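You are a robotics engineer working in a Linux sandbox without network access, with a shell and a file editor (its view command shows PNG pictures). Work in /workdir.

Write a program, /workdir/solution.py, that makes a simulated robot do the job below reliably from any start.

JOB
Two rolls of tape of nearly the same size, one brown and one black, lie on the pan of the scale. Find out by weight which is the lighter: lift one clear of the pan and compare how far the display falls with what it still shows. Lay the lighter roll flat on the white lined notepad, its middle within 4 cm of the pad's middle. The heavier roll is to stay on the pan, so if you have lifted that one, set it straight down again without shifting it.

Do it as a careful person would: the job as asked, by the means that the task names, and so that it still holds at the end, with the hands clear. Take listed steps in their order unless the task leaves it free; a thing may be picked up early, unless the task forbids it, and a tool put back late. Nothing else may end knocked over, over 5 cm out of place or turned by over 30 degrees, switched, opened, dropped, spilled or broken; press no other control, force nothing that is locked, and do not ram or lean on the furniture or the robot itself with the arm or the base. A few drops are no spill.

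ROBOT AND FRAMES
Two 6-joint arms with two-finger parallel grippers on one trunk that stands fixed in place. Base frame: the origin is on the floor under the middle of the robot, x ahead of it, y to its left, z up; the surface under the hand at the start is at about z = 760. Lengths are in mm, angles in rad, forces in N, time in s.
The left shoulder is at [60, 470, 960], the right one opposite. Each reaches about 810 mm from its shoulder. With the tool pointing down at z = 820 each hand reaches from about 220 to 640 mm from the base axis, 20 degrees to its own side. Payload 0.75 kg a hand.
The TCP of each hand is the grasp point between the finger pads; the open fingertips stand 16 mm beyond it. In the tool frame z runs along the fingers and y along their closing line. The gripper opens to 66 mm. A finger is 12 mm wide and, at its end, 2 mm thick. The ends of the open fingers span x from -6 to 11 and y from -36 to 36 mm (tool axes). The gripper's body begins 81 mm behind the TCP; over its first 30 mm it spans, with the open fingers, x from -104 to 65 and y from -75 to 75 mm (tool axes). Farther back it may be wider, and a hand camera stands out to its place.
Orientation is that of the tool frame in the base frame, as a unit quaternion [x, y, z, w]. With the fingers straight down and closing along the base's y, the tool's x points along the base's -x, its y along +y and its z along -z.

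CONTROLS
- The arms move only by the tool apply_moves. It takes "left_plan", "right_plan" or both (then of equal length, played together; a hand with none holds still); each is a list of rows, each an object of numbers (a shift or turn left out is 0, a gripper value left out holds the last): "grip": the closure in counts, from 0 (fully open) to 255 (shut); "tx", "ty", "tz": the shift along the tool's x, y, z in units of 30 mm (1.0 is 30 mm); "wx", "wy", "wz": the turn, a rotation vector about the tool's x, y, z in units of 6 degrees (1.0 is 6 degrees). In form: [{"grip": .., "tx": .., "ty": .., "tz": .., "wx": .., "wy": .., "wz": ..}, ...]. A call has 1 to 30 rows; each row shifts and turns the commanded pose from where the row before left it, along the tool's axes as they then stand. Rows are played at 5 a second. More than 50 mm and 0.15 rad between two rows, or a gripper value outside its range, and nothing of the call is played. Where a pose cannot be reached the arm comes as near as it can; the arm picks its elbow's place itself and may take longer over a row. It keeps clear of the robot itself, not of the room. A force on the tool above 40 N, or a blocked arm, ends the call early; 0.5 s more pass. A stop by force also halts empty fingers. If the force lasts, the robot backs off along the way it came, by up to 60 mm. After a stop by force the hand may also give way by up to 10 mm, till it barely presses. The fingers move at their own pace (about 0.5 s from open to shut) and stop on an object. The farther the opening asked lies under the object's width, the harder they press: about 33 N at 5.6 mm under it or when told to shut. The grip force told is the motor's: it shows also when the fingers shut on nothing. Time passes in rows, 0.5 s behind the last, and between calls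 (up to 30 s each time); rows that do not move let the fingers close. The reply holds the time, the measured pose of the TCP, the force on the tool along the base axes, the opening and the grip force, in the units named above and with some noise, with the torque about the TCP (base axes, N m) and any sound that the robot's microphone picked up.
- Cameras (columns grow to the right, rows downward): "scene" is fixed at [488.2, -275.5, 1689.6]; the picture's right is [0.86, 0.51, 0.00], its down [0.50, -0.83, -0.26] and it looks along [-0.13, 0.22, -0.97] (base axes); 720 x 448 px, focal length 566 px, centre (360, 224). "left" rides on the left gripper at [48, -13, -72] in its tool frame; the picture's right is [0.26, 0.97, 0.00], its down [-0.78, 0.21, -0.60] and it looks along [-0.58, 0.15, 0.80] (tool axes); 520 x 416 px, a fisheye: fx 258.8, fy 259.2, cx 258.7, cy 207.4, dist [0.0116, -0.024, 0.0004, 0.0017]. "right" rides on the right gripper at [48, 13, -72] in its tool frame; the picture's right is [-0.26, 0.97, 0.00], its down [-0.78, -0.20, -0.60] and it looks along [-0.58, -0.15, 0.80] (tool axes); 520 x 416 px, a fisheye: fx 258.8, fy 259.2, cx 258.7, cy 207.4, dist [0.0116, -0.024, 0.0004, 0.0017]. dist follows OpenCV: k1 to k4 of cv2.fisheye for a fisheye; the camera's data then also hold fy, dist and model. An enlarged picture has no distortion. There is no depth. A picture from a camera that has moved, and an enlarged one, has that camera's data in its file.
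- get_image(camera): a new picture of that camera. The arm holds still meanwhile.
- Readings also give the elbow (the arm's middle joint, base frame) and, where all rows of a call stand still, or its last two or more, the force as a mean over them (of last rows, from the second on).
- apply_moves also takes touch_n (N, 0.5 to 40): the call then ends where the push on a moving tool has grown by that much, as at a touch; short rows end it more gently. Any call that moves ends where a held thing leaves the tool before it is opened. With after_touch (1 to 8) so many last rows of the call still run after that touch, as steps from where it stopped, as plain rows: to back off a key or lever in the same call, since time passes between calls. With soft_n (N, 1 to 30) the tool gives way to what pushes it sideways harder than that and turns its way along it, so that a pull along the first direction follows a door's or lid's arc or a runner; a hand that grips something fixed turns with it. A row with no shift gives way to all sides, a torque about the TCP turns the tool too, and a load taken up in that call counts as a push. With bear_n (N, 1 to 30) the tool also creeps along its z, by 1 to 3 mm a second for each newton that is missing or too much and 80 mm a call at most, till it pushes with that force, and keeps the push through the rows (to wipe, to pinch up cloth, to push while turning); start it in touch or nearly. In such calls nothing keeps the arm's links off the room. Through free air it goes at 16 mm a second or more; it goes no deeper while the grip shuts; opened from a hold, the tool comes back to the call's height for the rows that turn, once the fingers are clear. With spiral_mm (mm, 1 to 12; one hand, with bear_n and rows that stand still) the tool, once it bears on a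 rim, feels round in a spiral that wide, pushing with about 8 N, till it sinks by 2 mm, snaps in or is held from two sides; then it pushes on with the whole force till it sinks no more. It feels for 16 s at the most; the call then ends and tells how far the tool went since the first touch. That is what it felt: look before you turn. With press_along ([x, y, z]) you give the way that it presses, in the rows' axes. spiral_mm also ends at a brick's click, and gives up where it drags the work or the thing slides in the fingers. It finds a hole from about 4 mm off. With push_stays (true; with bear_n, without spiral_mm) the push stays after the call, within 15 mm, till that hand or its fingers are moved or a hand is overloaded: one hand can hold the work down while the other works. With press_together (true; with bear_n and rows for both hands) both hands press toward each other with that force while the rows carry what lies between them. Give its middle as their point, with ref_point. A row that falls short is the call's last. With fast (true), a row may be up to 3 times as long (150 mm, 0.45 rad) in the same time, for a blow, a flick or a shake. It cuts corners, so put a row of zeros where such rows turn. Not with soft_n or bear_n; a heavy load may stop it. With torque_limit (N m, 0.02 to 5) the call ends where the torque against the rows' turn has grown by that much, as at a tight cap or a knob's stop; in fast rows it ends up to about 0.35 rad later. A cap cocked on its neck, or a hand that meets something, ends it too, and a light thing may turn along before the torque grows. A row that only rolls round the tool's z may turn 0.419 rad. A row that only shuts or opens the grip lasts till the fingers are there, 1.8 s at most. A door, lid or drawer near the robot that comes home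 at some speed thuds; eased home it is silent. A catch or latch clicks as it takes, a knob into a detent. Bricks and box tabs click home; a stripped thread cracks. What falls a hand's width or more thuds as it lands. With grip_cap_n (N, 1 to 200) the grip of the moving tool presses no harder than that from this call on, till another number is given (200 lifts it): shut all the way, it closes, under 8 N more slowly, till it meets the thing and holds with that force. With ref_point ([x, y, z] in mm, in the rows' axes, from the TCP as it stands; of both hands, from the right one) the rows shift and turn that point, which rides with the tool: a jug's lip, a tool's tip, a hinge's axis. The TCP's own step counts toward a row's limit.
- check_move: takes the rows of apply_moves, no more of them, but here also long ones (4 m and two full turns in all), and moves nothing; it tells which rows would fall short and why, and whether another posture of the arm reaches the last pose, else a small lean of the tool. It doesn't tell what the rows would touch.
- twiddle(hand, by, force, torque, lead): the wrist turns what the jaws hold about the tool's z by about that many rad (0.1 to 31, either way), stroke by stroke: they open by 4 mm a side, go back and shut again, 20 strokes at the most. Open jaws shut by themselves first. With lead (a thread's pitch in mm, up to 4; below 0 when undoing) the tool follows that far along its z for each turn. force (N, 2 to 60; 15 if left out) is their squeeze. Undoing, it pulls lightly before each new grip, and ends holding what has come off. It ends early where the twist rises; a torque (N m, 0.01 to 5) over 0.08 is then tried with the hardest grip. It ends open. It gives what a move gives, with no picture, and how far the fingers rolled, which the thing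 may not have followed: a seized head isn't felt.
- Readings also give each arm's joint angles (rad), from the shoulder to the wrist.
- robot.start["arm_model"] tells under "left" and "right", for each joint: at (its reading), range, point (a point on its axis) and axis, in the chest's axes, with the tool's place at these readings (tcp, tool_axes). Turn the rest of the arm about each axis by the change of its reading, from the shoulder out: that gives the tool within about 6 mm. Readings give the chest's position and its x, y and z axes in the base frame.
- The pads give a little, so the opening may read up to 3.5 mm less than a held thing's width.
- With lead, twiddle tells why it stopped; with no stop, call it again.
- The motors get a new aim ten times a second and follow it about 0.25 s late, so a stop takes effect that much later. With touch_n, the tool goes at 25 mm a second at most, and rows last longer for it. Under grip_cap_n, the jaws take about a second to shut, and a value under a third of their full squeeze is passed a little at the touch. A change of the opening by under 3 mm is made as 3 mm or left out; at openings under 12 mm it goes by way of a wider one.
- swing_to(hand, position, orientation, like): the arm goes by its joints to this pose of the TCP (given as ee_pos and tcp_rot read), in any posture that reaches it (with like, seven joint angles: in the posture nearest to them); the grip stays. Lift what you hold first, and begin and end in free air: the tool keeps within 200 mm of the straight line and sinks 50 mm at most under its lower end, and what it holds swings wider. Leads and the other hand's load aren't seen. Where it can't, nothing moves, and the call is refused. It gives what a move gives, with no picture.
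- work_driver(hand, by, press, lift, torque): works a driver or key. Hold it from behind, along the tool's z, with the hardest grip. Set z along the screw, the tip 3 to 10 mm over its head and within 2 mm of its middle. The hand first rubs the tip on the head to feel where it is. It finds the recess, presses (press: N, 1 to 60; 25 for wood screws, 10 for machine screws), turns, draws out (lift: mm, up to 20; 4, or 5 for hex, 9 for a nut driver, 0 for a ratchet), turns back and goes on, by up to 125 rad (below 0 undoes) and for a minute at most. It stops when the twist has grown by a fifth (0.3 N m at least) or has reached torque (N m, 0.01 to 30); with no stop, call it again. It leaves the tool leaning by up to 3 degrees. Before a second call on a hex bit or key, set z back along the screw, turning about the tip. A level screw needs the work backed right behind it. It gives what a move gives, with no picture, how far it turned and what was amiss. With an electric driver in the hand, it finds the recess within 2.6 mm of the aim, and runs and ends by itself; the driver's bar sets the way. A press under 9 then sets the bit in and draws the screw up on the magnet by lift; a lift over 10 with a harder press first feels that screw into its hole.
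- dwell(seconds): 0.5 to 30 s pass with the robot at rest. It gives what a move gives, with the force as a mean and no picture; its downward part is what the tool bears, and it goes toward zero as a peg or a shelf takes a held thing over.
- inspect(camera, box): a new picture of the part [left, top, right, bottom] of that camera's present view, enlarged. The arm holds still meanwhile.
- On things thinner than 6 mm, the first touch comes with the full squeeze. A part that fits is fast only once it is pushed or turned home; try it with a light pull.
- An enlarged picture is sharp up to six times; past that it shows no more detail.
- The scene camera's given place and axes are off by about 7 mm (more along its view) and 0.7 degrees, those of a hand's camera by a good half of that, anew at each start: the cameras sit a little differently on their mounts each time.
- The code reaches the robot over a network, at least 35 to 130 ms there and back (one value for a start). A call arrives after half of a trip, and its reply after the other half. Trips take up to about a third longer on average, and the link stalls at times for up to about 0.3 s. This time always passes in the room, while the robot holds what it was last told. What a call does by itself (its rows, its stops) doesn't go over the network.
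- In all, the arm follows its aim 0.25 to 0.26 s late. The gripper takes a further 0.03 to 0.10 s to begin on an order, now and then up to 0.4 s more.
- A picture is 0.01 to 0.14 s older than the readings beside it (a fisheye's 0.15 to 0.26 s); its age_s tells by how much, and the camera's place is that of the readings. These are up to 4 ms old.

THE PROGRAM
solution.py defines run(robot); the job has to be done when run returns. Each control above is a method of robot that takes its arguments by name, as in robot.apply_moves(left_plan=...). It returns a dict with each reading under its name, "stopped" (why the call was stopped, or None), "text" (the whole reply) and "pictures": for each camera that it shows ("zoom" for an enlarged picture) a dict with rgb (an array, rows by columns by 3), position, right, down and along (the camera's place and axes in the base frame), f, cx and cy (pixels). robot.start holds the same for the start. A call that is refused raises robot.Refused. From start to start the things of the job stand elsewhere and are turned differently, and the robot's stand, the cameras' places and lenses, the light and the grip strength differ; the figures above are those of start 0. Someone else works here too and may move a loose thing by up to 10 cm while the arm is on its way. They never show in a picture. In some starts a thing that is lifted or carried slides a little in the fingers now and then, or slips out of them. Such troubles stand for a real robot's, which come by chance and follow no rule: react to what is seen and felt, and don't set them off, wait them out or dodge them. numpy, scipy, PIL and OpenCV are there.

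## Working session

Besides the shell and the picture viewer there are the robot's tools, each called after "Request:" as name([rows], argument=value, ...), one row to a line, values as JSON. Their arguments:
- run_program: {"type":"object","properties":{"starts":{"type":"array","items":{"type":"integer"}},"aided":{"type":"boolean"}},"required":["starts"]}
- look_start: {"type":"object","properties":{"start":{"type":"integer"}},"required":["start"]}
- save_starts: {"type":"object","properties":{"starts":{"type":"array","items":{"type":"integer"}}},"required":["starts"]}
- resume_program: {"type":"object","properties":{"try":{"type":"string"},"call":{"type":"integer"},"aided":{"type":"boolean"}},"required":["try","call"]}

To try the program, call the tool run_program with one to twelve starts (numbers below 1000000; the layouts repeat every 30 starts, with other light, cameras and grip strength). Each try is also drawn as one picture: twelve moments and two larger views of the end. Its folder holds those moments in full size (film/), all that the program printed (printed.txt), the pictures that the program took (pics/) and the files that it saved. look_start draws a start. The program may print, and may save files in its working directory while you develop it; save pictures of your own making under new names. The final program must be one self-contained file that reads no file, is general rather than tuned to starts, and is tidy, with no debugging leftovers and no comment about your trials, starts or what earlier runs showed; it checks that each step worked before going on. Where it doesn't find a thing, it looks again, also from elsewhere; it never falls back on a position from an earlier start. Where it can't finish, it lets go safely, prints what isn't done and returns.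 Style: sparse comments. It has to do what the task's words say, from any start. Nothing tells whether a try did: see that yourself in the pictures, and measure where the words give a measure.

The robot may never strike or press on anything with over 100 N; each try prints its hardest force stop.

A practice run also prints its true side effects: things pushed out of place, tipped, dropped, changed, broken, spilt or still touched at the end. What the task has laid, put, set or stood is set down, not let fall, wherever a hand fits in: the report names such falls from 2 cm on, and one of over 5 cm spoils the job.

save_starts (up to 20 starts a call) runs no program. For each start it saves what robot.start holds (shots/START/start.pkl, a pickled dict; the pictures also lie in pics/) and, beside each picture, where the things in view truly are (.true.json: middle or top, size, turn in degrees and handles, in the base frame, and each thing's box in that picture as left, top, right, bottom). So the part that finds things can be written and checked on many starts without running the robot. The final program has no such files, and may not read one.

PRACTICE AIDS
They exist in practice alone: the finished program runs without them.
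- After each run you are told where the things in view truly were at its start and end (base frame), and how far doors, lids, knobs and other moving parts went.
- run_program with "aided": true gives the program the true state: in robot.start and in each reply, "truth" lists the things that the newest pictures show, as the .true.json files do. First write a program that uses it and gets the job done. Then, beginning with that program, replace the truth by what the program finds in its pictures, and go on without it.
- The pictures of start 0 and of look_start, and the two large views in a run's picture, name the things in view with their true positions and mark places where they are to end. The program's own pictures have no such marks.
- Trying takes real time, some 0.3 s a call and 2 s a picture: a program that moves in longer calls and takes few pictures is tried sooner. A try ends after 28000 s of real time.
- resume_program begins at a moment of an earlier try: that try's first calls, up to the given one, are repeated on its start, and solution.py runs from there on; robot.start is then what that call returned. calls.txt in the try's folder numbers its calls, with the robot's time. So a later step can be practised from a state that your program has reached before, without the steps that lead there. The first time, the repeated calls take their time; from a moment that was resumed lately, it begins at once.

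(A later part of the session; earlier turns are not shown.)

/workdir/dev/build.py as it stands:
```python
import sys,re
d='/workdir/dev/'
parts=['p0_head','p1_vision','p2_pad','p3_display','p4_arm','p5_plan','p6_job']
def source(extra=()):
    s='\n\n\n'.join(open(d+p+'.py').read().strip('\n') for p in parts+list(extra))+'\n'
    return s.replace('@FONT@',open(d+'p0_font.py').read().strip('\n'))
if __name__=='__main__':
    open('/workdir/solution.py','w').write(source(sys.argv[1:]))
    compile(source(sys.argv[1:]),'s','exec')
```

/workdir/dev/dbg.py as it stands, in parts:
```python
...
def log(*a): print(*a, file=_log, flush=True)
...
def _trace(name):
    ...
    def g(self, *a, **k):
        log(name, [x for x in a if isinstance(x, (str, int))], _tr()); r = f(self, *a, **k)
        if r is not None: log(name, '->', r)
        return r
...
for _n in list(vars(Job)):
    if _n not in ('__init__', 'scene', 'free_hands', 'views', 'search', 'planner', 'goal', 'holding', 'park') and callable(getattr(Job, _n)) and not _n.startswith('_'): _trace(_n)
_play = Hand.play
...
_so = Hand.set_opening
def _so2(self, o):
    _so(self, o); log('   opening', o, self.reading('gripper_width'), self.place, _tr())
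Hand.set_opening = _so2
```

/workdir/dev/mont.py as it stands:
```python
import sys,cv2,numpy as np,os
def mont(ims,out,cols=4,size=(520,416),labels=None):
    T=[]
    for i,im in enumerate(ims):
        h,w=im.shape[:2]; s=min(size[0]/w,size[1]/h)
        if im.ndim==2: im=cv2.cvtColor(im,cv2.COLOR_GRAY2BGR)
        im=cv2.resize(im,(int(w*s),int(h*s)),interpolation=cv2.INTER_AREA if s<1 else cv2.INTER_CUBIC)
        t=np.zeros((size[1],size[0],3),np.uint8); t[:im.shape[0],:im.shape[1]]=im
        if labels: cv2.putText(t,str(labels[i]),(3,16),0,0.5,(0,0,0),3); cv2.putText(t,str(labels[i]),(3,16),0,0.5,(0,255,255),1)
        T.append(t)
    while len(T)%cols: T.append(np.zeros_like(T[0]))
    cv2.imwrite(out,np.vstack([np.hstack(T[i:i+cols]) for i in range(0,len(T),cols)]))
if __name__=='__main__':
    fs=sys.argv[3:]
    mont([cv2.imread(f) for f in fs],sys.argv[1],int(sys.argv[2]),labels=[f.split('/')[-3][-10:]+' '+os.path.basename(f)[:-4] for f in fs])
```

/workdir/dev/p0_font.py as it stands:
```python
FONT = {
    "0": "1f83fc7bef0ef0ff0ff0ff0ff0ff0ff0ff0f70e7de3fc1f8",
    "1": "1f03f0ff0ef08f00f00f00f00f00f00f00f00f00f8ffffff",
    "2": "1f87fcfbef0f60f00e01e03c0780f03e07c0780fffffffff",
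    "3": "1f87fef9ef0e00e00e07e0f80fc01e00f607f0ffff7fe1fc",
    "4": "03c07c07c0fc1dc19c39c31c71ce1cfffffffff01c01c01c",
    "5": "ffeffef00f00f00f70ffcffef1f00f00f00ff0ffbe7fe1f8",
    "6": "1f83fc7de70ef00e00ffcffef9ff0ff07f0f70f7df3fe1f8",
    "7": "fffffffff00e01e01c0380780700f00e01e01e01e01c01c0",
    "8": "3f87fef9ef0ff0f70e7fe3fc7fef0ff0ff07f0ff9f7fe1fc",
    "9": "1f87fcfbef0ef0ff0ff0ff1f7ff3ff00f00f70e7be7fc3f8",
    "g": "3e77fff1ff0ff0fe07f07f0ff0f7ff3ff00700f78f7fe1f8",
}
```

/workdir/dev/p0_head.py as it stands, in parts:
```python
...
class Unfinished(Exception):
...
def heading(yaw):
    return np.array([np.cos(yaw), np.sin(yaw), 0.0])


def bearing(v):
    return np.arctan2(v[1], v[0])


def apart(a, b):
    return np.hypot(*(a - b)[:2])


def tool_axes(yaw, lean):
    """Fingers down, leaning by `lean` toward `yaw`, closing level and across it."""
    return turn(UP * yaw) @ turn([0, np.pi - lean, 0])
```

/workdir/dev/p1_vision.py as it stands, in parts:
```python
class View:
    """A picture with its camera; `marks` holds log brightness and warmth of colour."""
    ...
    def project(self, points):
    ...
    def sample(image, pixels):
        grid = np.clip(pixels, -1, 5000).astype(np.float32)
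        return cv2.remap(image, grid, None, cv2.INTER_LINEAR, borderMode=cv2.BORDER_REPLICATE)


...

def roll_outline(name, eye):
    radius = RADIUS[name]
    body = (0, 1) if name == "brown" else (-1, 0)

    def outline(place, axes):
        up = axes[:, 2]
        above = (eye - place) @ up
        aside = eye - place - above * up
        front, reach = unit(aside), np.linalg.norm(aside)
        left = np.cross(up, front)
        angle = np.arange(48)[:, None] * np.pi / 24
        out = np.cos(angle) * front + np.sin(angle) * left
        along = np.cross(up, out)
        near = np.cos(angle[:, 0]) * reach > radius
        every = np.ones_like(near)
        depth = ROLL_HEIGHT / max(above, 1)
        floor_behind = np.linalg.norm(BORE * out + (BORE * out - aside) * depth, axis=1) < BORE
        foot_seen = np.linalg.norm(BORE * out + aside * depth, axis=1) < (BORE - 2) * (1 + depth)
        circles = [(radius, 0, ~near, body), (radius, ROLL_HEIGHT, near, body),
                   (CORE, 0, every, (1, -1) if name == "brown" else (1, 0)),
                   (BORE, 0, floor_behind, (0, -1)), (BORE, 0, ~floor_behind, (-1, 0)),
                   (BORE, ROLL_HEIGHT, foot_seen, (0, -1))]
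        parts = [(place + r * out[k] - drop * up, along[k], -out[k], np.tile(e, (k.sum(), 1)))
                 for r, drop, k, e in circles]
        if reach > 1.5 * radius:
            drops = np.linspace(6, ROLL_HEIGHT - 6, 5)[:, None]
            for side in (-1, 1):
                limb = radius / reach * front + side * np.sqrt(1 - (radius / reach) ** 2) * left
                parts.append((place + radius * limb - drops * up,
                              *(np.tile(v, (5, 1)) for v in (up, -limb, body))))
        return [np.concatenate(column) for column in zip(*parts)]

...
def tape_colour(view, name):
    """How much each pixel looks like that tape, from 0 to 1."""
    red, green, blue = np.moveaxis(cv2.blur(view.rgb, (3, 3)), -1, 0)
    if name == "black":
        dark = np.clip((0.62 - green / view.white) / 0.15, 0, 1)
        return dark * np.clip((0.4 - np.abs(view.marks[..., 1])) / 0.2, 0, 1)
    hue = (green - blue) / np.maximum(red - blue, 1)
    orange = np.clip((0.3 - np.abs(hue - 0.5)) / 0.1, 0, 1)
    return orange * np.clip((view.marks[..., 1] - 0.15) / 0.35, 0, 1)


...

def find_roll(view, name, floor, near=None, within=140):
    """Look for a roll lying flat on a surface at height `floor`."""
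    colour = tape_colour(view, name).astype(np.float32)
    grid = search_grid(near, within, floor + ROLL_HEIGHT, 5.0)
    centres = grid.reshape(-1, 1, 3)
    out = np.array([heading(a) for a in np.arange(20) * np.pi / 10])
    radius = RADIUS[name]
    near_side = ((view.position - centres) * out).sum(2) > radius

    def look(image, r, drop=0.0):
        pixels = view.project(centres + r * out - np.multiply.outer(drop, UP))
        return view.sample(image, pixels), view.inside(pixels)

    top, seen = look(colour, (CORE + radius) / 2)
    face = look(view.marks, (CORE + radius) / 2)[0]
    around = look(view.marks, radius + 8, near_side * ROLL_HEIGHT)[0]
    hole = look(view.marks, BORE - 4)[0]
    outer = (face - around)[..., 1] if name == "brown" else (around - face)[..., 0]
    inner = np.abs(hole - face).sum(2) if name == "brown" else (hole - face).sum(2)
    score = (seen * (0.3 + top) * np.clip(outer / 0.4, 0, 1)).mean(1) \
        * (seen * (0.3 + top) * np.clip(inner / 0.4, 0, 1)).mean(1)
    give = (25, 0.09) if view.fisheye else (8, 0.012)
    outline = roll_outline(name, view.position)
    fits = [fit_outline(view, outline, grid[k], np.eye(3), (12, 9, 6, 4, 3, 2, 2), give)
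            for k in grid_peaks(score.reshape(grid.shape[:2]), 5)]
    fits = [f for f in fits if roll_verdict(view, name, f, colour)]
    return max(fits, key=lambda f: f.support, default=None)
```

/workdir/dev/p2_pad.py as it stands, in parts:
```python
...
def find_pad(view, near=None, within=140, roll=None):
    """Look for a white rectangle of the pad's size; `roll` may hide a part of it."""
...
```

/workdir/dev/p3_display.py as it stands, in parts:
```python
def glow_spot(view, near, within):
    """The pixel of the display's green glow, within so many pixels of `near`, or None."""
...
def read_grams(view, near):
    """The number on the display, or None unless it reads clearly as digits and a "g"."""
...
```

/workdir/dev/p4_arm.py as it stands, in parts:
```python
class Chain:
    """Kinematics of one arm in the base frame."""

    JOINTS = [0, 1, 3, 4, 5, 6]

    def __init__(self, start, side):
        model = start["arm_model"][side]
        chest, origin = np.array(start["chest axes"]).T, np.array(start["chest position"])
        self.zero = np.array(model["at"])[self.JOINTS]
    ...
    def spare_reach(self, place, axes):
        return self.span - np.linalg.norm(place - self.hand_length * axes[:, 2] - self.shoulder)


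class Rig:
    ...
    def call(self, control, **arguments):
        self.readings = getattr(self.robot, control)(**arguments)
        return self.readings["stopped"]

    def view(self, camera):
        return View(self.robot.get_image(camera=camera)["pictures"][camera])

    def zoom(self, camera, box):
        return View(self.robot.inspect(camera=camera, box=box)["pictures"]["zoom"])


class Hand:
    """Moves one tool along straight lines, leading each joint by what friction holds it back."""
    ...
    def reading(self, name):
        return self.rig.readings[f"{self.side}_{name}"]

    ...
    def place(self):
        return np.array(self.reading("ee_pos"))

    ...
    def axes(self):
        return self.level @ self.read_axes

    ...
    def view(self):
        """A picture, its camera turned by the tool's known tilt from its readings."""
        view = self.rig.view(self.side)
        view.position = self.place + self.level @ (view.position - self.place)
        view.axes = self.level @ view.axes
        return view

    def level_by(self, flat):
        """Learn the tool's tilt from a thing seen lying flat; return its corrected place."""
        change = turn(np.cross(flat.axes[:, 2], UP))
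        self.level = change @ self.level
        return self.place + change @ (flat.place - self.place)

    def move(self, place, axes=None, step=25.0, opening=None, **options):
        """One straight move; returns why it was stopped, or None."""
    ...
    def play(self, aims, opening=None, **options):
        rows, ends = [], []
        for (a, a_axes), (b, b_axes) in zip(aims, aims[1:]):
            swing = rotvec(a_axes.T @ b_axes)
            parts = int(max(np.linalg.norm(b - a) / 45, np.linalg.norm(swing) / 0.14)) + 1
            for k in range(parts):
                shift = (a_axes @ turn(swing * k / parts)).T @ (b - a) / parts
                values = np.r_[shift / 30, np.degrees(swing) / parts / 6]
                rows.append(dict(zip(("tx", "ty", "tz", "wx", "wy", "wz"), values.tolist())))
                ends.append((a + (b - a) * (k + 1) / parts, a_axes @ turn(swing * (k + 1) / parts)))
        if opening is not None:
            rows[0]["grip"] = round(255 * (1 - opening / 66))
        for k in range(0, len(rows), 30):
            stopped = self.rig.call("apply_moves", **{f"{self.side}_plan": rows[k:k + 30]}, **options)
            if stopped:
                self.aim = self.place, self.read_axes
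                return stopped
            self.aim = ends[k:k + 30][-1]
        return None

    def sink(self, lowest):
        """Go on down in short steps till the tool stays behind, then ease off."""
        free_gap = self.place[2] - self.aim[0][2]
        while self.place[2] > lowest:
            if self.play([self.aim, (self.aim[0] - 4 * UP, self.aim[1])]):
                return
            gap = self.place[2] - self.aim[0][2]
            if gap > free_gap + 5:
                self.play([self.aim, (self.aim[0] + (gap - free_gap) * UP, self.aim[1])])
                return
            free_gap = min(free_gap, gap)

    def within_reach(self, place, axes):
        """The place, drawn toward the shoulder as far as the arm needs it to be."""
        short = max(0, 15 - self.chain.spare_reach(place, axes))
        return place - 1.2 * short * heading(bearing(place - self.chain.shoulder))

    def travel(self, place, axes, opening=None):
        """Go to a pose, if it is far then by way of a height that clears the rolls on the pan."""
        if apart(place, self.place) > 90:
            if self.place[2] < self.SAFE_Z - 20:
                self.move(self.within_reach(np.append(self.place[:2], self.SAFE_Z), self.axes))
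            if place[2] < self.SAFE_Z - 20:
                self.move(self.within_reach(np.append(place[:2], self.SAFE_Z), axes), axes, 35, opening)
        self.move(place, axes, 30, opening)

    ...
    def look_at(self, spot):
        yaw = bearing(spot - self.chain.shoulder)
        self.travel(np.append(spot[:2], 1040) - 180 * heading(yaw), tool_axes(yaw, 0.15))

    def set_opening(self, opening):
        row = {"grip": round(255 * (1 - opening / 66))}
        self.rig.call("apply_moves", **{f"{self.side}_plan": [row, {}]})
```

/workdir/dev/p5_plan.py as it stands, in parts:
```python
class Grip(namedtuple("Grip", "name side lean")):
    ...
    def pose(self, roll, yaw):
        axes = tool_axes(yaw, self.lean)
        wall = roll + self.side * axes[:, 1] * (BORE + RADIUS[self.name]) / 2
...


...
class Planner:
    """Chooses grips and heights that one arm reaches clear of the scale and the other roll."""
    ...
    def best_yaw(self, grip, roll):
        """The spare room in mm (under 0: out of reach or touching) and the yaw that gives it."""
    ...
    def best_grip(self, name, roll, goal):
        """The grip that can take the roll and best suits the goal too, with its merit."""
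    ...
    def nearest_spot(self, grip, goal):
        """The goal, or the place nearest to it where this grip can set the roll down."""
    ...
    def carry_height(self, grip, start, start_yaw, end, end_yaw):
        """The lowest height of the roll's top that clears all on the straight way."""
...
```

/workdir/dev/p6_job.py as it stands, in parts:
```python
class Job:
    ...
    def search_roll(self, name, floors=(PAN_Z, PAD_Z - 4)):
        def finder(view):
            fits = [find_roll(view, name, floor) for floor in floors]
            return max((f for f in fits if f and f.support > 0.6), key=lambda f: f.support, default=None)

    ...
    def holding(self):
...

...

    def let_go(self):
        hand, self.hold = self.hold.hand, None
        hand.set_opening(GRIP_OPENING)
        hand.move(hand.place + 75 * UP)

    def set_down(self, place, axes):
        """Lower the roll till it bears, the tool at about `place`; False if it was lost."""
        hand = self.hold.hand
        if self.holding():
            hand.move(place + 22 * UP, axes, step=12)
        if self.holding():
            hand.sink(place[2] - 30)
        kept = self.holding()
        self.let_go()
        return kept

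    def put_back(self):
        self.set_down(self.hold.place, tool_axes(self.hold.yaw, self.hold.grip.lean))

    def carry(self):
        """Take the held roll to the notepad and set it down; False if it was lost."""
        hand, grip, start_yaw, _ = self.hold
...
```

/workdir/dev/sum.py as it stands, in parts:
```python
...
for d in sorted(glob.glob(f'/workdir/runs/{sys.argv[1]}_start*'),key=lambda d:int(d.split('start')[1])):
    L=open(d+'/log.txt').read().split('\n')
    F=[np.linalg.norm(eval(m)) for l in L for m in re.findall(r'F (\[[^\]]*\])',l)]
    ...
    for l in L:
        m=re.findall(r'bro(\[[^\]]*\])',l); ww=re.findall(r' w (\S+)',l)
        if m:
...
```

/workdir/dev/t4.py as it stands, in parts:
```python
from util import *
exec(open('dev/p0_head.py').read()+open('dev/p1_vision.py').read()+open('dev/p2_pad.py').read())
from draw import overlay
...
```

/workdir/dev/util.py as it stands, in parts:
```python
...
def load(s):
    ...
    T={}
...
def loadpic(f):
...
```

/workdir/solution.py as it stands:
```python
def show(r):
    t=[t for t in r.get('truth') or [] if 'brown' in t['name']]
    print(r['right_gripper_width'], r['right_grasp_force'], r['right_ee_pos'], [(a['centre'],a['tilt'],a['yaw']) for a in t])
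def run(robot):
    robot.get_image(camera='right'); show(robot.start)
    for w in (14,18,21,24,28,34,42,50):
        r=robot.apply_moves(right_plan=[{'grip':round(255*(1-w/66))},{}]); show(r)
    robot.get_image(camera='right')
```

View /tmp/m.png

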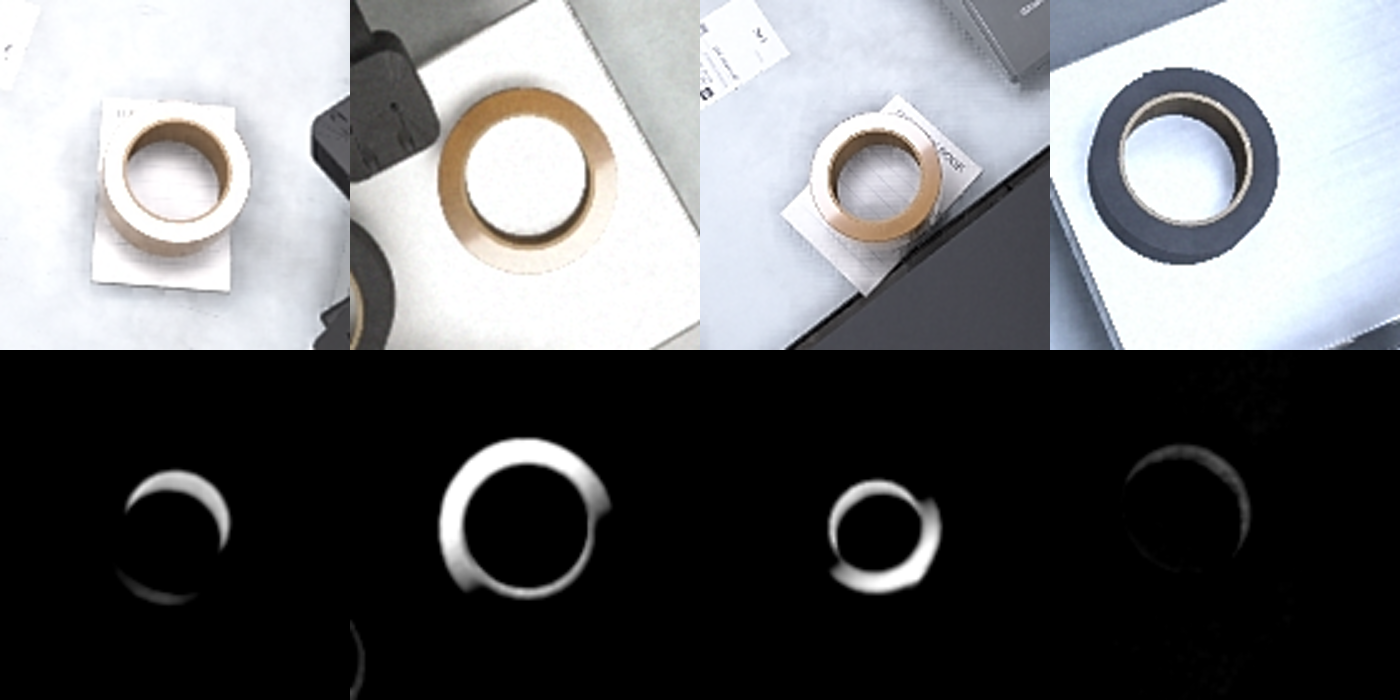

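```bash
cd /workdir && cp dev/p1_vision.py dev/p1_old.py && python3 - <<'E'
s=open('dev/p1_vision.py').read()
s=s.replace('''def roll_outline(name, eye):
    radius = RADIUS[name]
''','''def glare(view, marks):
    """How much these marks look like a glossy face that mirrors a lamp, from 0 to 1."""
    bright = np.clip((marks[..., 0] - np.log(view.white + 20) + 0.25) / 0.1, 0, 1)
    return bright * np.clip((0.35 - marks[..., 1]) / 0.15, 0, 1)


def roll_outline(view, name):
    radius, eye = RADIUS[name], view.position
''')
s=s.replace('''        circles = [(radius, 0, ~near, body), (radius, ROLL_HEIGHT, near, body),
                   (CORE, 0, every, (1, -1) if name == "brown" else (1, 0)),
''','''        face = view.sample(view.marks, view.project(place + out * (CORE + radius) / 2)[None])[0]
        white = (glare(view, face) > 0.5) & (name == "brown")
        circles = [(radius, 0, ~near & ~white, body), (radius, ROLL_HEIGHT, near, body),
                   (CORE, 0, ~white, (1, -1) if name == "brown" else (1, 0)),
                   (CORE, 0, white, (-1, 1)),
''')
s=s.replace('''        every = np.ones_like(near)
''','')
s=s.replace('''(BORE, 0, floor_behind, (0, -1)), (BORE, 0, ~floor_behind, (-1, 0)),''','''(BORE, 0, floor_behind, (0, -1)), (BORE, 0, ~floor_behind, (-1, 0)),''')
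s=s.replace('''    return orange * np.clip((view.marks[..., 1] - 0.15) / 0.35, 0, 1)
''','''    warm = np.clip((view.marks[..., 1] - 0.15) / 0.35, 0, 1)
    return np.maximum(orange * warm, 0.5 * glare(view, view.marks))
''')
s=s.replace('''    outer = (face - around)[..., 1] if name == "brown" else (around - face)[..., 0]
    inner = np.abs(hole - face).sum(2) if name == "brown" else (hole - face).sum(2)
''','''    if name == "brown":
        warmer_core = np.maximum(look(view.marks, BORE + 1)[0], hole)[..., 1] - face[..., 1]
        outer = np.maximum((face - around)[..., 1], glare(view, face) * warmer_core)
        inner = np.maximum(np.abs(hole - face).sum(2), glare(view, face) * warmer_core)
    else:
        outer, inner = (around - face)[..., 0], (hole - face).sum(2)
''')
s=s.replace('roll_outline(name, view.position)','roll_outline(view, name)')
open('dev/p1_vision.py','w').write(s)
E
cat > dev/t9.py <<'E'
import sys,re,os; sys.path.insert(0,'/workdir/dev')
from util import *
import build
src=build.source()
if len(sys.argv)>1 and sys.argv[1]=='old': src=src.replace(open('/workdir/dev/p1_vision.py').read().strip('\n'),open('/workdir/dev/p1_old.py').read().strip('\n'))
exec(src)
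exec(src.replace('return max(fits, key=lambda f: f.support, default=None)\n\n\ndef pad_border','return fits\n\n\ndef pad_border'),G:={})
rows=[]
for d in sorted(glob.glob('/workdir/runs/0*_start*')):
    if not os.path.exists(d+'/log.txt'): continue
    L=open(d+'/log.txt').read()
    b=re.findall(r'bro(\[[^\]]*\])',L)
    if not b or 'carry ->' not in L: continue
    pics=sorted(glob.glob(d+'/pics/*scene.png'))
    for f,t in ((pics[1],eval(b[0])),(pics[-1],eval(b[-1]))):
        v=View(loadpic(f)); t=np.array(t)+(0,0,24.)
        fits=[x for fl in (865,764) for x in G['find_roll'](v,'brown',fl)]
        good=[x for x in fits if np.linalg.norm(x.place-t)<28]; bad=[x for x in fits if np.linalg.norm(x.place-t)>=28]
        g=max([x.support for x in good],default=0); bb=max(bad,key=lambda x:x.support,default=None)
        rows.append((g,bb.support if bb else 0))
        if g<0.7 or (bb and bb.support>0.45): print(f[14:],round(g,2),bb and (bb.place.round(),round(bb.support,2)),t)
r=np.array(rows); print(len(r),np.sort(r[:,0]).round(2)[:20],np.sort(r[:,1]).round(2)[-10:])
E
(python3 dev/t9.py old > /tmp/old.txt &  python3 dev/t9.py > /tmp/new.txt; wait); cat /tmp/old.txt; echo; cat /tmp/new.txt
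```

```text
011_start21/pics/001_scene.png 0.56 None [ 490. -112.  913.]
011_start23/pics/050_scene.png 0 (array([376., 153., 814.]), 0.78) [400. 133. 816.]
011_start24/pics/133_scene.png 0 None [266.  67. 816.]
011_start26/pics/056_scene.png 0 None [419. -90. 816.]
22 [0.   0.   0.   0.56 0.74 0.74 0.76 0.78 0.79 0.8  0.81 0.83 0.83 0.83
 0.87 0.87 0.87 0.87 0.87 0.87] [0.   0.   0.   0.   0.4  0.41 0.41 0.42 0.43 0.78]

011_start21/pics/001_scene.png 0.6 None [ 490. -112.  913.]
011_start23/pics/050_scene.png 0 (array([376., 153., 814.]), 0.78) [400. 133. 816.]
011_start24/pics/133_scene.png 0.69 None [266.  67. 816.]
22 [0.   0.6  0.69 0.72 0.74 0.76 0.78 0.79 0.8  0.81 0.83 0.83 0.83 0.87
 0.87 0.87 0.87 0.87 0.87 0.88] [0.   0.   0.   0.   0.4  0.41 0.42 0.42 0.43 0.78]
```

```bash
cd /workdir && cat > dev/t10.py <<'E'
import sys,re,os; sys.path.insert(0,'/workdir/dev')
from util import *
import build
src=build.source()
exec(src,N:={})
exec(src.replace(open('/workdir/dev/p1_vision.py').read().strip('\n'),open('/workdir/dev/p1_old.py').read().strip('\n')),O:={})
D=[]
if sys.argv[1]=='hand':
  for d in sorted(glob.glob('/workdir/runs/0*_start*')):
    if not os.path.exists(d+'/log.txt'): continue
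    L=open(d+'/log.txt').read()
    b=re.findall(r'bro(\[[^\]]*\])',L)
    if not b or 'carry ->' not in L: continue
    for f in sorted(glob.glob(d+'/pics/*right.png'))[1:]:
        p=loadpic(f); t=np.array(eval(b[0]))+(0,0,24.)
        o,n=[G['find_roll'](G['View'](p),'brown',865,t) for G in (O,N)]
        if o and n: D.append((np.linalg.norm(o.place-n.place),n.support-o.support,np.degrees(np.linalg.norm(o.axes[:,2]-n.axes[:,2]))))
        if bool(o)!=bool(n) or (o and D[-1][0]>2): print(f[14:],o and (o.place.round(1),round(o.support,2)),n and (n.place.round(1),round(n.support,2)))
  print(np.array(D).round(2).min(0),np.array(D).round(2).max(0),len(D))
else:
  for s in sorted(int(x.split('/')[-1]) for x in glob.glob('/workdir/shots/*') if x.split('/')[-1].isdigit()):
    d,T=load(s); p=d['pictures']['scene']
    o,n=[G['find_roll'](G['View'](p),'brown',865) for G in (O,N)]
    tb=N['find_roll'](N['View'](p),'brown',764)
    fmt=lambda x:x and (int(np.linalg.norm(x.place-T['brown'])),round(x.support,2))
    if not n or n.support<0.7 or fmt(n)[0]>30 or (tb and tb.support>0.45): print(s,fmt(o),fmt(n),'table',fmt(tb))
E
(python3 dev/t10.py hand > /tmp/a.txt &  python3 dev/t10.py scene > /tmp/b.txt; wait); cat /tmp/a.txt; echo; cat /tmp/b.txt
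```

```text
011_start27/pics/015_right.png (array([527.5, -68.8, 899.4]), 0.8) None
011_start27/pics/026_right.png (array([564.7, -73.1, 913.1]), 0.47) (array([565.1, -83.3, 910.9]), 0.5)
[ 0.   -0.02  0.  ] [10.42  0.09  4.91] 28

16 None (6, 0.6) table None
20 (13, 0.84) (13, 0.84) table (110, 0.47)
21 (3, 0.57) (3, 0.58) table None
23 (25, 0.8) (25, 0.8) table (123, 0.46)
29 (11, 0.82) (11, 0.82) table (115, 0.47)
33 None (17, 0.53) table None
34 (12, 0.58) (12, 0.57) table None
```

```bash
cd /workdir && python3 - <<'E'
s=open('dev/p1_vision.py').read()
s=s.replace('''    """How much these marks look like a glossy face that mirrors a lamp, from 0 to 1."""
    bright = np.clip((marks[..., 0] - np.log(view.white + 20) + 0.25) / 0.1, 0, 1)
    return bright * np.clip((0.35 - marks[..., 1]) / 0.15, 0, 1)
''','''    """How much these marks look like glossy tape that mirrors a lamp to the far camera."""
    bright = np.clip((marks[..., 0] - np.log(view.white + 20) + 0.25) / 0.1, 0, 1)
    return bright * np.clip((0.35 - marks[..., 1]) / 0.15, 0, 1) * (not view.fisheye)
''')
open('dev/p1_vision.py','w').write(s)

s=open('dev/p4_arm.py').read()
a=s.index('    def sink('); b=s.index('    def travel(')
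s=s[:a]+'''    def sink(self, lowest):
        """Go on down in short steps till the tool stays behind, then ease off."""
        free_gap = self.place[2] - self.aim[0][2]
        while self.place[2] > lowest:
            stopped = self.play([self.aim, (self.aim[0] - 4 * UP, self.aim[1])])
            gap = self.place[2] - self.aim[0][2]
            if stopped:
                return stopped
            if gap > free_gap + 8:
                return self.play([self.aim, (self.aim[0] + (gap - free_gap) * UP, self.aim[1])])
            free_gap = min(free_gap, gap)
        return None

    def within_reach(self, place, axes):
        """The place, drawn toward the shoulder so that the arm stays bent."""
        short = max(0, 28 - self.chain.spare_reach(place, axes))
        return place - 1.2 * short * heading(bearing(place - self.chain.shoulder))

'''+s[b:]
a=s.index('    def set_opening(')
s=s[:a]+'''    def set_opening(self, *openings):
        rows = [row for opening in openings for row in ({"grip": closure(opening)}, {})]
        self.rig.call("apply_moves", **{f"{self.side}_plan": rows})
'''
s=s.replace('rows[0]["grip"] = round(255 * (1 - opening / 66))','rows[0]["grip"] = closure(opening)')
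s=s.replace('''class Chain:''','''def closure(opening):
    return round(255 * (1 - min(opening, 66) / 66))


class Chain:''',1)
open('dev/p4_arm.py','w').write(s)

s=open('dev/p6_job.py').read()
s=s.replace('f.support > 0.6)','f.support > 0.52)')
a=s.index('    def let_go('); b=s.index('    def put_back(')
s=s[:a]+'''    def let_go(self):
        """Open by stages, so that the roll settles where it is, and rise clear of it."""
        hand, self.hold = self.hold.hand, None
        width = hand.reading("gripper_width")
        if width > 8:
            hand.set_opening(width - 3, width + 1, width + 4, width + 8, max(width + 12, GRIP_OPENING))
        hand.move(hand.place + 75 * UP)

    def set_down(self, place, axes):
        """Lower the roll till it bears, the tool at about `place`; False if it was lost."""
        hand = self.hold.hand
        # Friction in a stretched arm can read as a force, so after a stop aim a little nearer.
        nearer = 12 * heading(bearing(hand.chain.shoulder - place))
        for spot in place + np.outer(range(4), nearer):
            if not self.holding() or not (hand.move(spot + 22 * UP, axes, 12) or hand.sink(spot[2] - 30)):
                break
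        kept = self.holding()
        self.let_go()
        return kept

'''+s[b:]
open('dev/p6_job.py','w').write(s)
E
sed -n '/def approach/,/def let_go/p' dev/p6_job.py | head -5
```

```text
    def approach(self, hand, grip):
        """Bring the open fingers over the roll's wall; return their yaw, or None to start anew."""
        name, planned = grip.name, self.rolls[grip.name]
        yaw = self.planner(hand, name).best_yaw(grip, planned)[1]
        for rise, back in ((120, 50), (55, 0), (55, 0)):
```

```bash
cd /workdir && cat > dev/p6_job.py <<'E'
class Job:
    def __init__(self, robot):
        self.rig = Rig(robot)
        self.right, self.left = Hand(self.rig, "right"), Hand(self.rig, "left")
        self.places, self.from_scene, self.scene_error = {}, set(), np.zeros(3)
        self.hold, self.display_box = None, None

    # Looking

    def scene(self):
        view = self.rig.view("scene")
        view.position += self.scene_error
        return view

    def views(self, near):
        """Pictures from one place after another, each with the hand that took it, if any."""
        yield self.scene(), None
        self.park()
        yield self.scene(), None
        spots = [np.array([450.0, y, 0]) for y in (-300, 0, -520, 200)]
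        for spot in spots if near is None else [near] + spots:
            for hand in sorted((self.left, self.right), key=lambda h: apart(h.chain.shoulder, spot)):
                if apart(hand.chain.shoulder, spot) < 720:
                    hand.look_at(spot)
                    yield hand.view(), hand
                    hand.park()

    def note(self, name, sighting, hand=None):
        if hand:
            self.places[name] = hand.level_by(sighting)
            self.from_scene.discard(name)
        else:
            self.places[name] = sighting.place
            self.from_scene.add(name)

    def shift_scene(self, error):
        """Bring the scene camera, and all that it has seen, into line with a hand's camera."""
        self.scene_error = self.scene_error + error
        for name in self.from_scene:
            self.places[name] = self.places[name] + error

    def search(self, name, finder, complaint):
        for view, hand in self.views(self.places.get(name)):
            found = finder(view)
            if found:
                return self.note(name, found, hand)
        raise Unfinished(complaint)

    def search_roll(self, name, floors=(PAN_Z, PAD_Z - 4)):
        def finder(view):
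            fits = [find_roll(view, name, floor) for floor in floors]
            return max((f for f in fits if f and f.support > 0.52), key=lambda f: f.support, default=None)

        self.search(name, finder, f"the {name} roll was not found lying flat")

    def search_pad(self, roll=None):
        self.search("pad", lambda view: find_pad(view, self.places.get("pad"), 160, roll),
                    "the notepad was not found")

    def survey(self):
        for name in RADIUS:
            self.search_roll(name, [PAN_Z])
        self.places["scale"] = (self.places["brown"] + self.places["black"]) * (0.5, 0.5, 0)
        if self.from_scene:
            self.from_scene.add("scale")
        self.search_pad()

    # Weighing

    def watch_display(self, attempt):
        display = self.places["scale"] + DISPLAY
        place = np.array([270, max(display[1] + 340, 40), 1220]) + attempt * np.array([-15, 35, 30])
        self.left.travel(place, tool_axes(bearing(display - place) - 0.2, np.radians(40)))
        view = self.left.view()
        spot = glow_spot(view, display, 110)
        spot = view.project(display) if spot is None else spot
        self.display_box = [int(c) for c in (*(spot - 43), *(spot + 43))]

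    def grams(self):
        """What the display shows once it is steady."""
        for attempt in range(4):
            if attempt or not self.display_box:
                self.watch_display(attempt)
            last = None
            for _ in range(4):
                self.rig.call("dwell", seconds=0.5)
                shown = read_grams(self.rig.zoom("left", self.display_box), self.places["scale"] + DISPLAY)
                if shown is not None and shown == last:
                    return shown
                last = shown
        raise Unfinished("the display could not be read")

    def weigh(self):
        """Lift a roll and return the lighter one's name; the heavier is set down again."""
        name, total = min(RADIUS, key=lambda name: apart(self.places[name], self.places["pad"])), 0
        for _ in range(TRIES):
            total = max(total, self.grams())
            if not self.pick(name, [self.right]):
                continue
            rest = self.grams()
            self.right.move(self.right.place + 10 * UP, step=8)
            clear = self.grams() == rest and self.holding()
            fall = total - rest
            if clear and 0.25 * total < fall < 0.75 * total and fall != rest:
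                print(f"The {name} roll weighs {fall} g and the {OTHER[name]} roll {rest} g.")
                if fall < rest:
                    return name
                self.put_back()
                return OTHER[name]
            self.put_back()
        raise Unfinished("the rolls could not be weighed")

    # Handling

    def park(self):
        for hand in (self.left, self.right):
            if not self.hold or hand is not self.hold.hand:
                hand.park()
        self.display_box = None

    def planner(self, hand, name):
        return Planner(hand.chain, self.places["scale"], self.places[OTHER[name]])

    def goal(self):
        return np.append(self.places["pad"][:2], PAD_Z + ROLL_HEIGHT)

    def holding(self):
        return self.hold is not None and 12 < self.hold.hand.reading("gripper_width") < 30

    def approach(self, hand, grip):
        """Bring the open fingers over the roll's wall; return their yaw, or None to start anew."""
        name, other, planned = grip.name, OTHER[grip.name], self.places[grip.name]
        yaw = self.planner(hand, name).best_yaw(grip, planned)[1]
        for rise, back in ((120, 50), (55, 0), (55, 0)):
            last, by_scene = self.places[name], name in self.from_scene
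            place, axes = grip.pose(last, yaw)
            hand.travel(place + rise * UP - back * heading(yaw), axes, GRIP_OPENING)
            view = hand.view()
            seen = find_roll(view, name, last[2] - ROLL_HEIGHT, last)
            if not seen:
                hand.travel(hand.place + 60 * UP - 60 * heading(yaw), axes)
                self.search_roll(name)
                return None
            self.note(name, seen, hand)
            if apart(self.places[name], planned) > 45:
                return None
            if by_scene:
                self.shift_scene((self.places[name] - last) * (1, 1, 0))
            beside = back and find_roll(view, other, PAN_Z, self.places[other])
            if beside and apart(beside.place, self.places[other]) > 45:
                self.places[other] = beside.place
                return None
            if not back and apart(self.places[name], last) < 10:
                return yaw
        return None

    def pick(self, name, hands):
        """Take the roll by its wall and lift it clear; False if that failed."""
        grips = {hand: self.planner(hand, name).best_grip(name, self.places[name], self.goal())
                 for hand in hands}
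        hand = max(hands, key=grips.get)
        for idle in set(hands) - {hand}:
            idle.park()
        grip = grips[hand][1]
        yaw = self.approach(hand, grip)
        if yaw is None:
            return False
        place, axes = grip.pose(self.places[name], yaw)
        if hand.move(place, axes, touch_n=12) and hand.place[2] > place[2] + 42:
            hand.move(place, axes, touch_n=15)
        if np.linalg.norm(hand.place - place) > 12:
            hand.move(hand.place + 60 * UP)
            return False
        hand.set_opening(0)
        self.hold = Hold(hand, grip, yaw, hand.place)
        if self.holding():
            hand.move(self.hold.place + 30 * UP, axes, step=8)
        if not self.holding():
            self.let_go()
        return self.holding()

    def let_go(self):
        """Open by stages, so that the roll settles where it is, and rise clear of it."""
        hand, self.hold = self.hold.hand, None
        width = hand.reading("gripper_width")
        if width > 8:
            hand.set_opening(width - 3, width + 1, width + 4, width + 8, max(width + 12, GRIP_OPENING))
        hand.move(hand.place + 75 * UP)

    def set_down(self, place, axes):
        """Lower the roll till it bears, the tool at about `place`; False if it was lost."""
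        hand = self.hold.hand
        # Friction in a stretched arm can read as a force, so after a stop aim a little nearer.
        nearer = 12 * heading(bearing(hand.chain.shoulder - place))
        for spot in place + np.outer(range(4), nearer):
            stopped = self.holding() and (hand.move(spot + 22 * UP, axes, 12) or hand.sink(spot[2] - 30))
            if not stopped:
                break
        kept = self.holding()
        self.let_go()
        return kept

    def put_back(self):
        self.set_down(self.hold.place, tool_axes(self.hold.yaw, self.hold.grip.lean))

    def carry(self):
        """Take the held roll to the notepad and set it down; False if it was lost."""
        hand, grip, start_yaw, _ = self.hold
        planner = self.planner(hand, grip.name)
        spot, yaw = planner.nearest_spot(grip, self.goal())
        z = planner.carry_height(grip, self.places[grip.name], start_yaw, spot, yaw) - GRIP_DEPTH
        place, axes = grip.pose(spot, yaw)
        if hand.place[2] < z - 5:
            hand.move(np.append(hand.place[:2], z), step=12)
        above = hand.within_reach(np.append(place[:2], hand.place[2]), axes)
        for _ in range(3):
            if self.holding() and apart(hand.place, above) > 12:
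                hand.move(above, axes, step=16)
        self.places[grip.name] = spot
        return self.set_down(place, axes)

    def deliver(self, name):
        for _ in range(TRIES + 3):
            if not self.hold and not self.pick(name, [self.right, self.left]):
                continue
            self.park()
            pad = find_pad(self.scene(), self.places["pad"], 160, self.places[name])
            if pad:
                self.note("pad", pad)
            laid = self.carry()
            self.park()
            self.search_roll(name)
            self.search_pad(self.places[name])
            miss = apart(self.places[name], self.places["pad"])
            if laid and miss < 25:
                print(f"The {name} roll lies {miss:.0f} mm from the notepad's middle.")
                return
        raise Unfinished(f"the {name} roll is not in the middle of the notepad")


def run(robot):
    job = Job(robot)
    try:
        job.survey()
        lighter = job.weigh()
        job.deliver(lighter)
        job.search_roll(OTHER[lighter], [PAN_Z])
        print(f"The {OTHER[lighter]} roll lies on the pan.")
    except (Unfinished, robot.Refused) as trouble:
        print(f"Not done: {trouble}.")
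        if job.hold:
            job.put_back()
    job.park()
E
python3 - <<'E'
s=open('/workdir/dev/dbg.py').read()
s=s.replace("def _so2(self, o):\n    _so(self, o); log('   opening', o,","def _so2(self, *o):\n    _so(self, *o); log('   opening', o[-1],")
s=s.replace("'holding', 'park')","'holding', 'park', 'note')")
s=s.replace("isinstance(x, (str, int))]","isinstance(x, (str, int)) or name == 'shift_scene']")
open('/workdir/dev/dbg.py','w').write(s)
E
python3 dev/build.py dbg
```

```text
(no output)
```

Request:
run_program(starts=[24], aided=true)

```text
start 24: the program ran to its end; ended at 67 s after 49 calls; force stops 0; side effects: none; picture: runs/014_start24/film.png
truly, at the start (base frame, mm): brown parcel tape middle [440.0, -158.0, 889.0], turned -90.0 degrees; dispatch pad middle [256.0, 60.0, 764.0], turned -170.0 degrees; duct tape middle [440.0, -318.0, 889.0], turned -90.0 degrees; parcel scale tare button middle [296.0, -298.0, 824.0], slid to -0.0 (shut 0.0, open 2.0); parcel scale middle [440.0, -238.0, 970.0], turned -90.0 degrees; shipping label middle [455.0, 115.0, 761.0], its own corners [[414.0, 52.0, 761.0], [490.0, 48.0, 761.0], [496.0, 178.0, 761.0], [420.0, 182.0, 761.0]], 100% lying open; amber parcel tape middle [268.0, 329.0, 782.0], turned -90.0 degrees; mat grip pack middle [413.0, 301.0, 776.0], turned -93.0 degrees; mat grip pack middle [411.0, 346.0, 776.0], turned -93.0 degrees; black divider board middle [422.0, 397.0, 835.0], turned -111.0 degrees; mat grip pack middle [419.0, 345.0, 768.0], turned -93.0 degrees; black grip box middle [447.0, 367.0, 797.0], turned -93.0 degrees; mat grip pack middle [421.0, 390.0, 776.0], turned -93.0 degrees; yellow parcel tape middle [286.0, 434.0, 784.0], turned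 -90.0 degrees; mat grip pack middle [417.0, 390.0, 768.0], turned -93.0 degrees
truly, at the end (base frame, mm): brown parcel tape middle [259.0, 60.0, 792.0], turned -28.0 degrees; dispatch pad middle [256.0, 60.0, 764.0], turned -170.0 degrees; yellow parcel tape middle [286.0, 434.0, 784.0], turned -90.0 degrees; white ballpoint pen middle [332.0, 491.0, 766.0], turned -93.0 degrees; black divider board middle [422.0, 397.0, 835.0], turned -111.0 degrees; duct tape middle [440.0, -318.0, 889.0], turned -90.0 degrees; parcel scale tare button middle [296.0, -298.0, 824.0], slid to -0.0 (shut 0.0, open 2.0); mat grip pack middle [421.0, 390.0, 776.0], turned -93.0 degrees; amber parcel tape middle [268.0, 329.0, 782.0], turned -90.0 degrees; black grip box middle [447.0, 367.0, 797.0], turned -93.0 degrees; mat grip pack middle [411.0, 346.0, 776.0], turned -93.0 degrees; mat grip pack middle [419.0, 345.0, 768.0], turned -93.0 degrees; mat grip pack middle [413.0, 301.0, 776.0], turned -93.0 degrees; orange crayon marker middle [509.0, 356.0, 774.0], turned 177.0 degrees; parcel scale middle [440.0, -238.0, 970.0], turned -90.0 degrees; small white box middle [577.0, 443.0, 774.0], turned -94.0 degrees
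truly, parts that move: parcel scale tare button slides from 0 (shut) to 2 (open) mm: -0 at the start, -0 to -0 on the way, -0 at the end
The brown roll weighs 200 g and the black roll 240 g.
The brown roll lies 4 mm from the notepad's middle.
The black roll lies on the pan.
```

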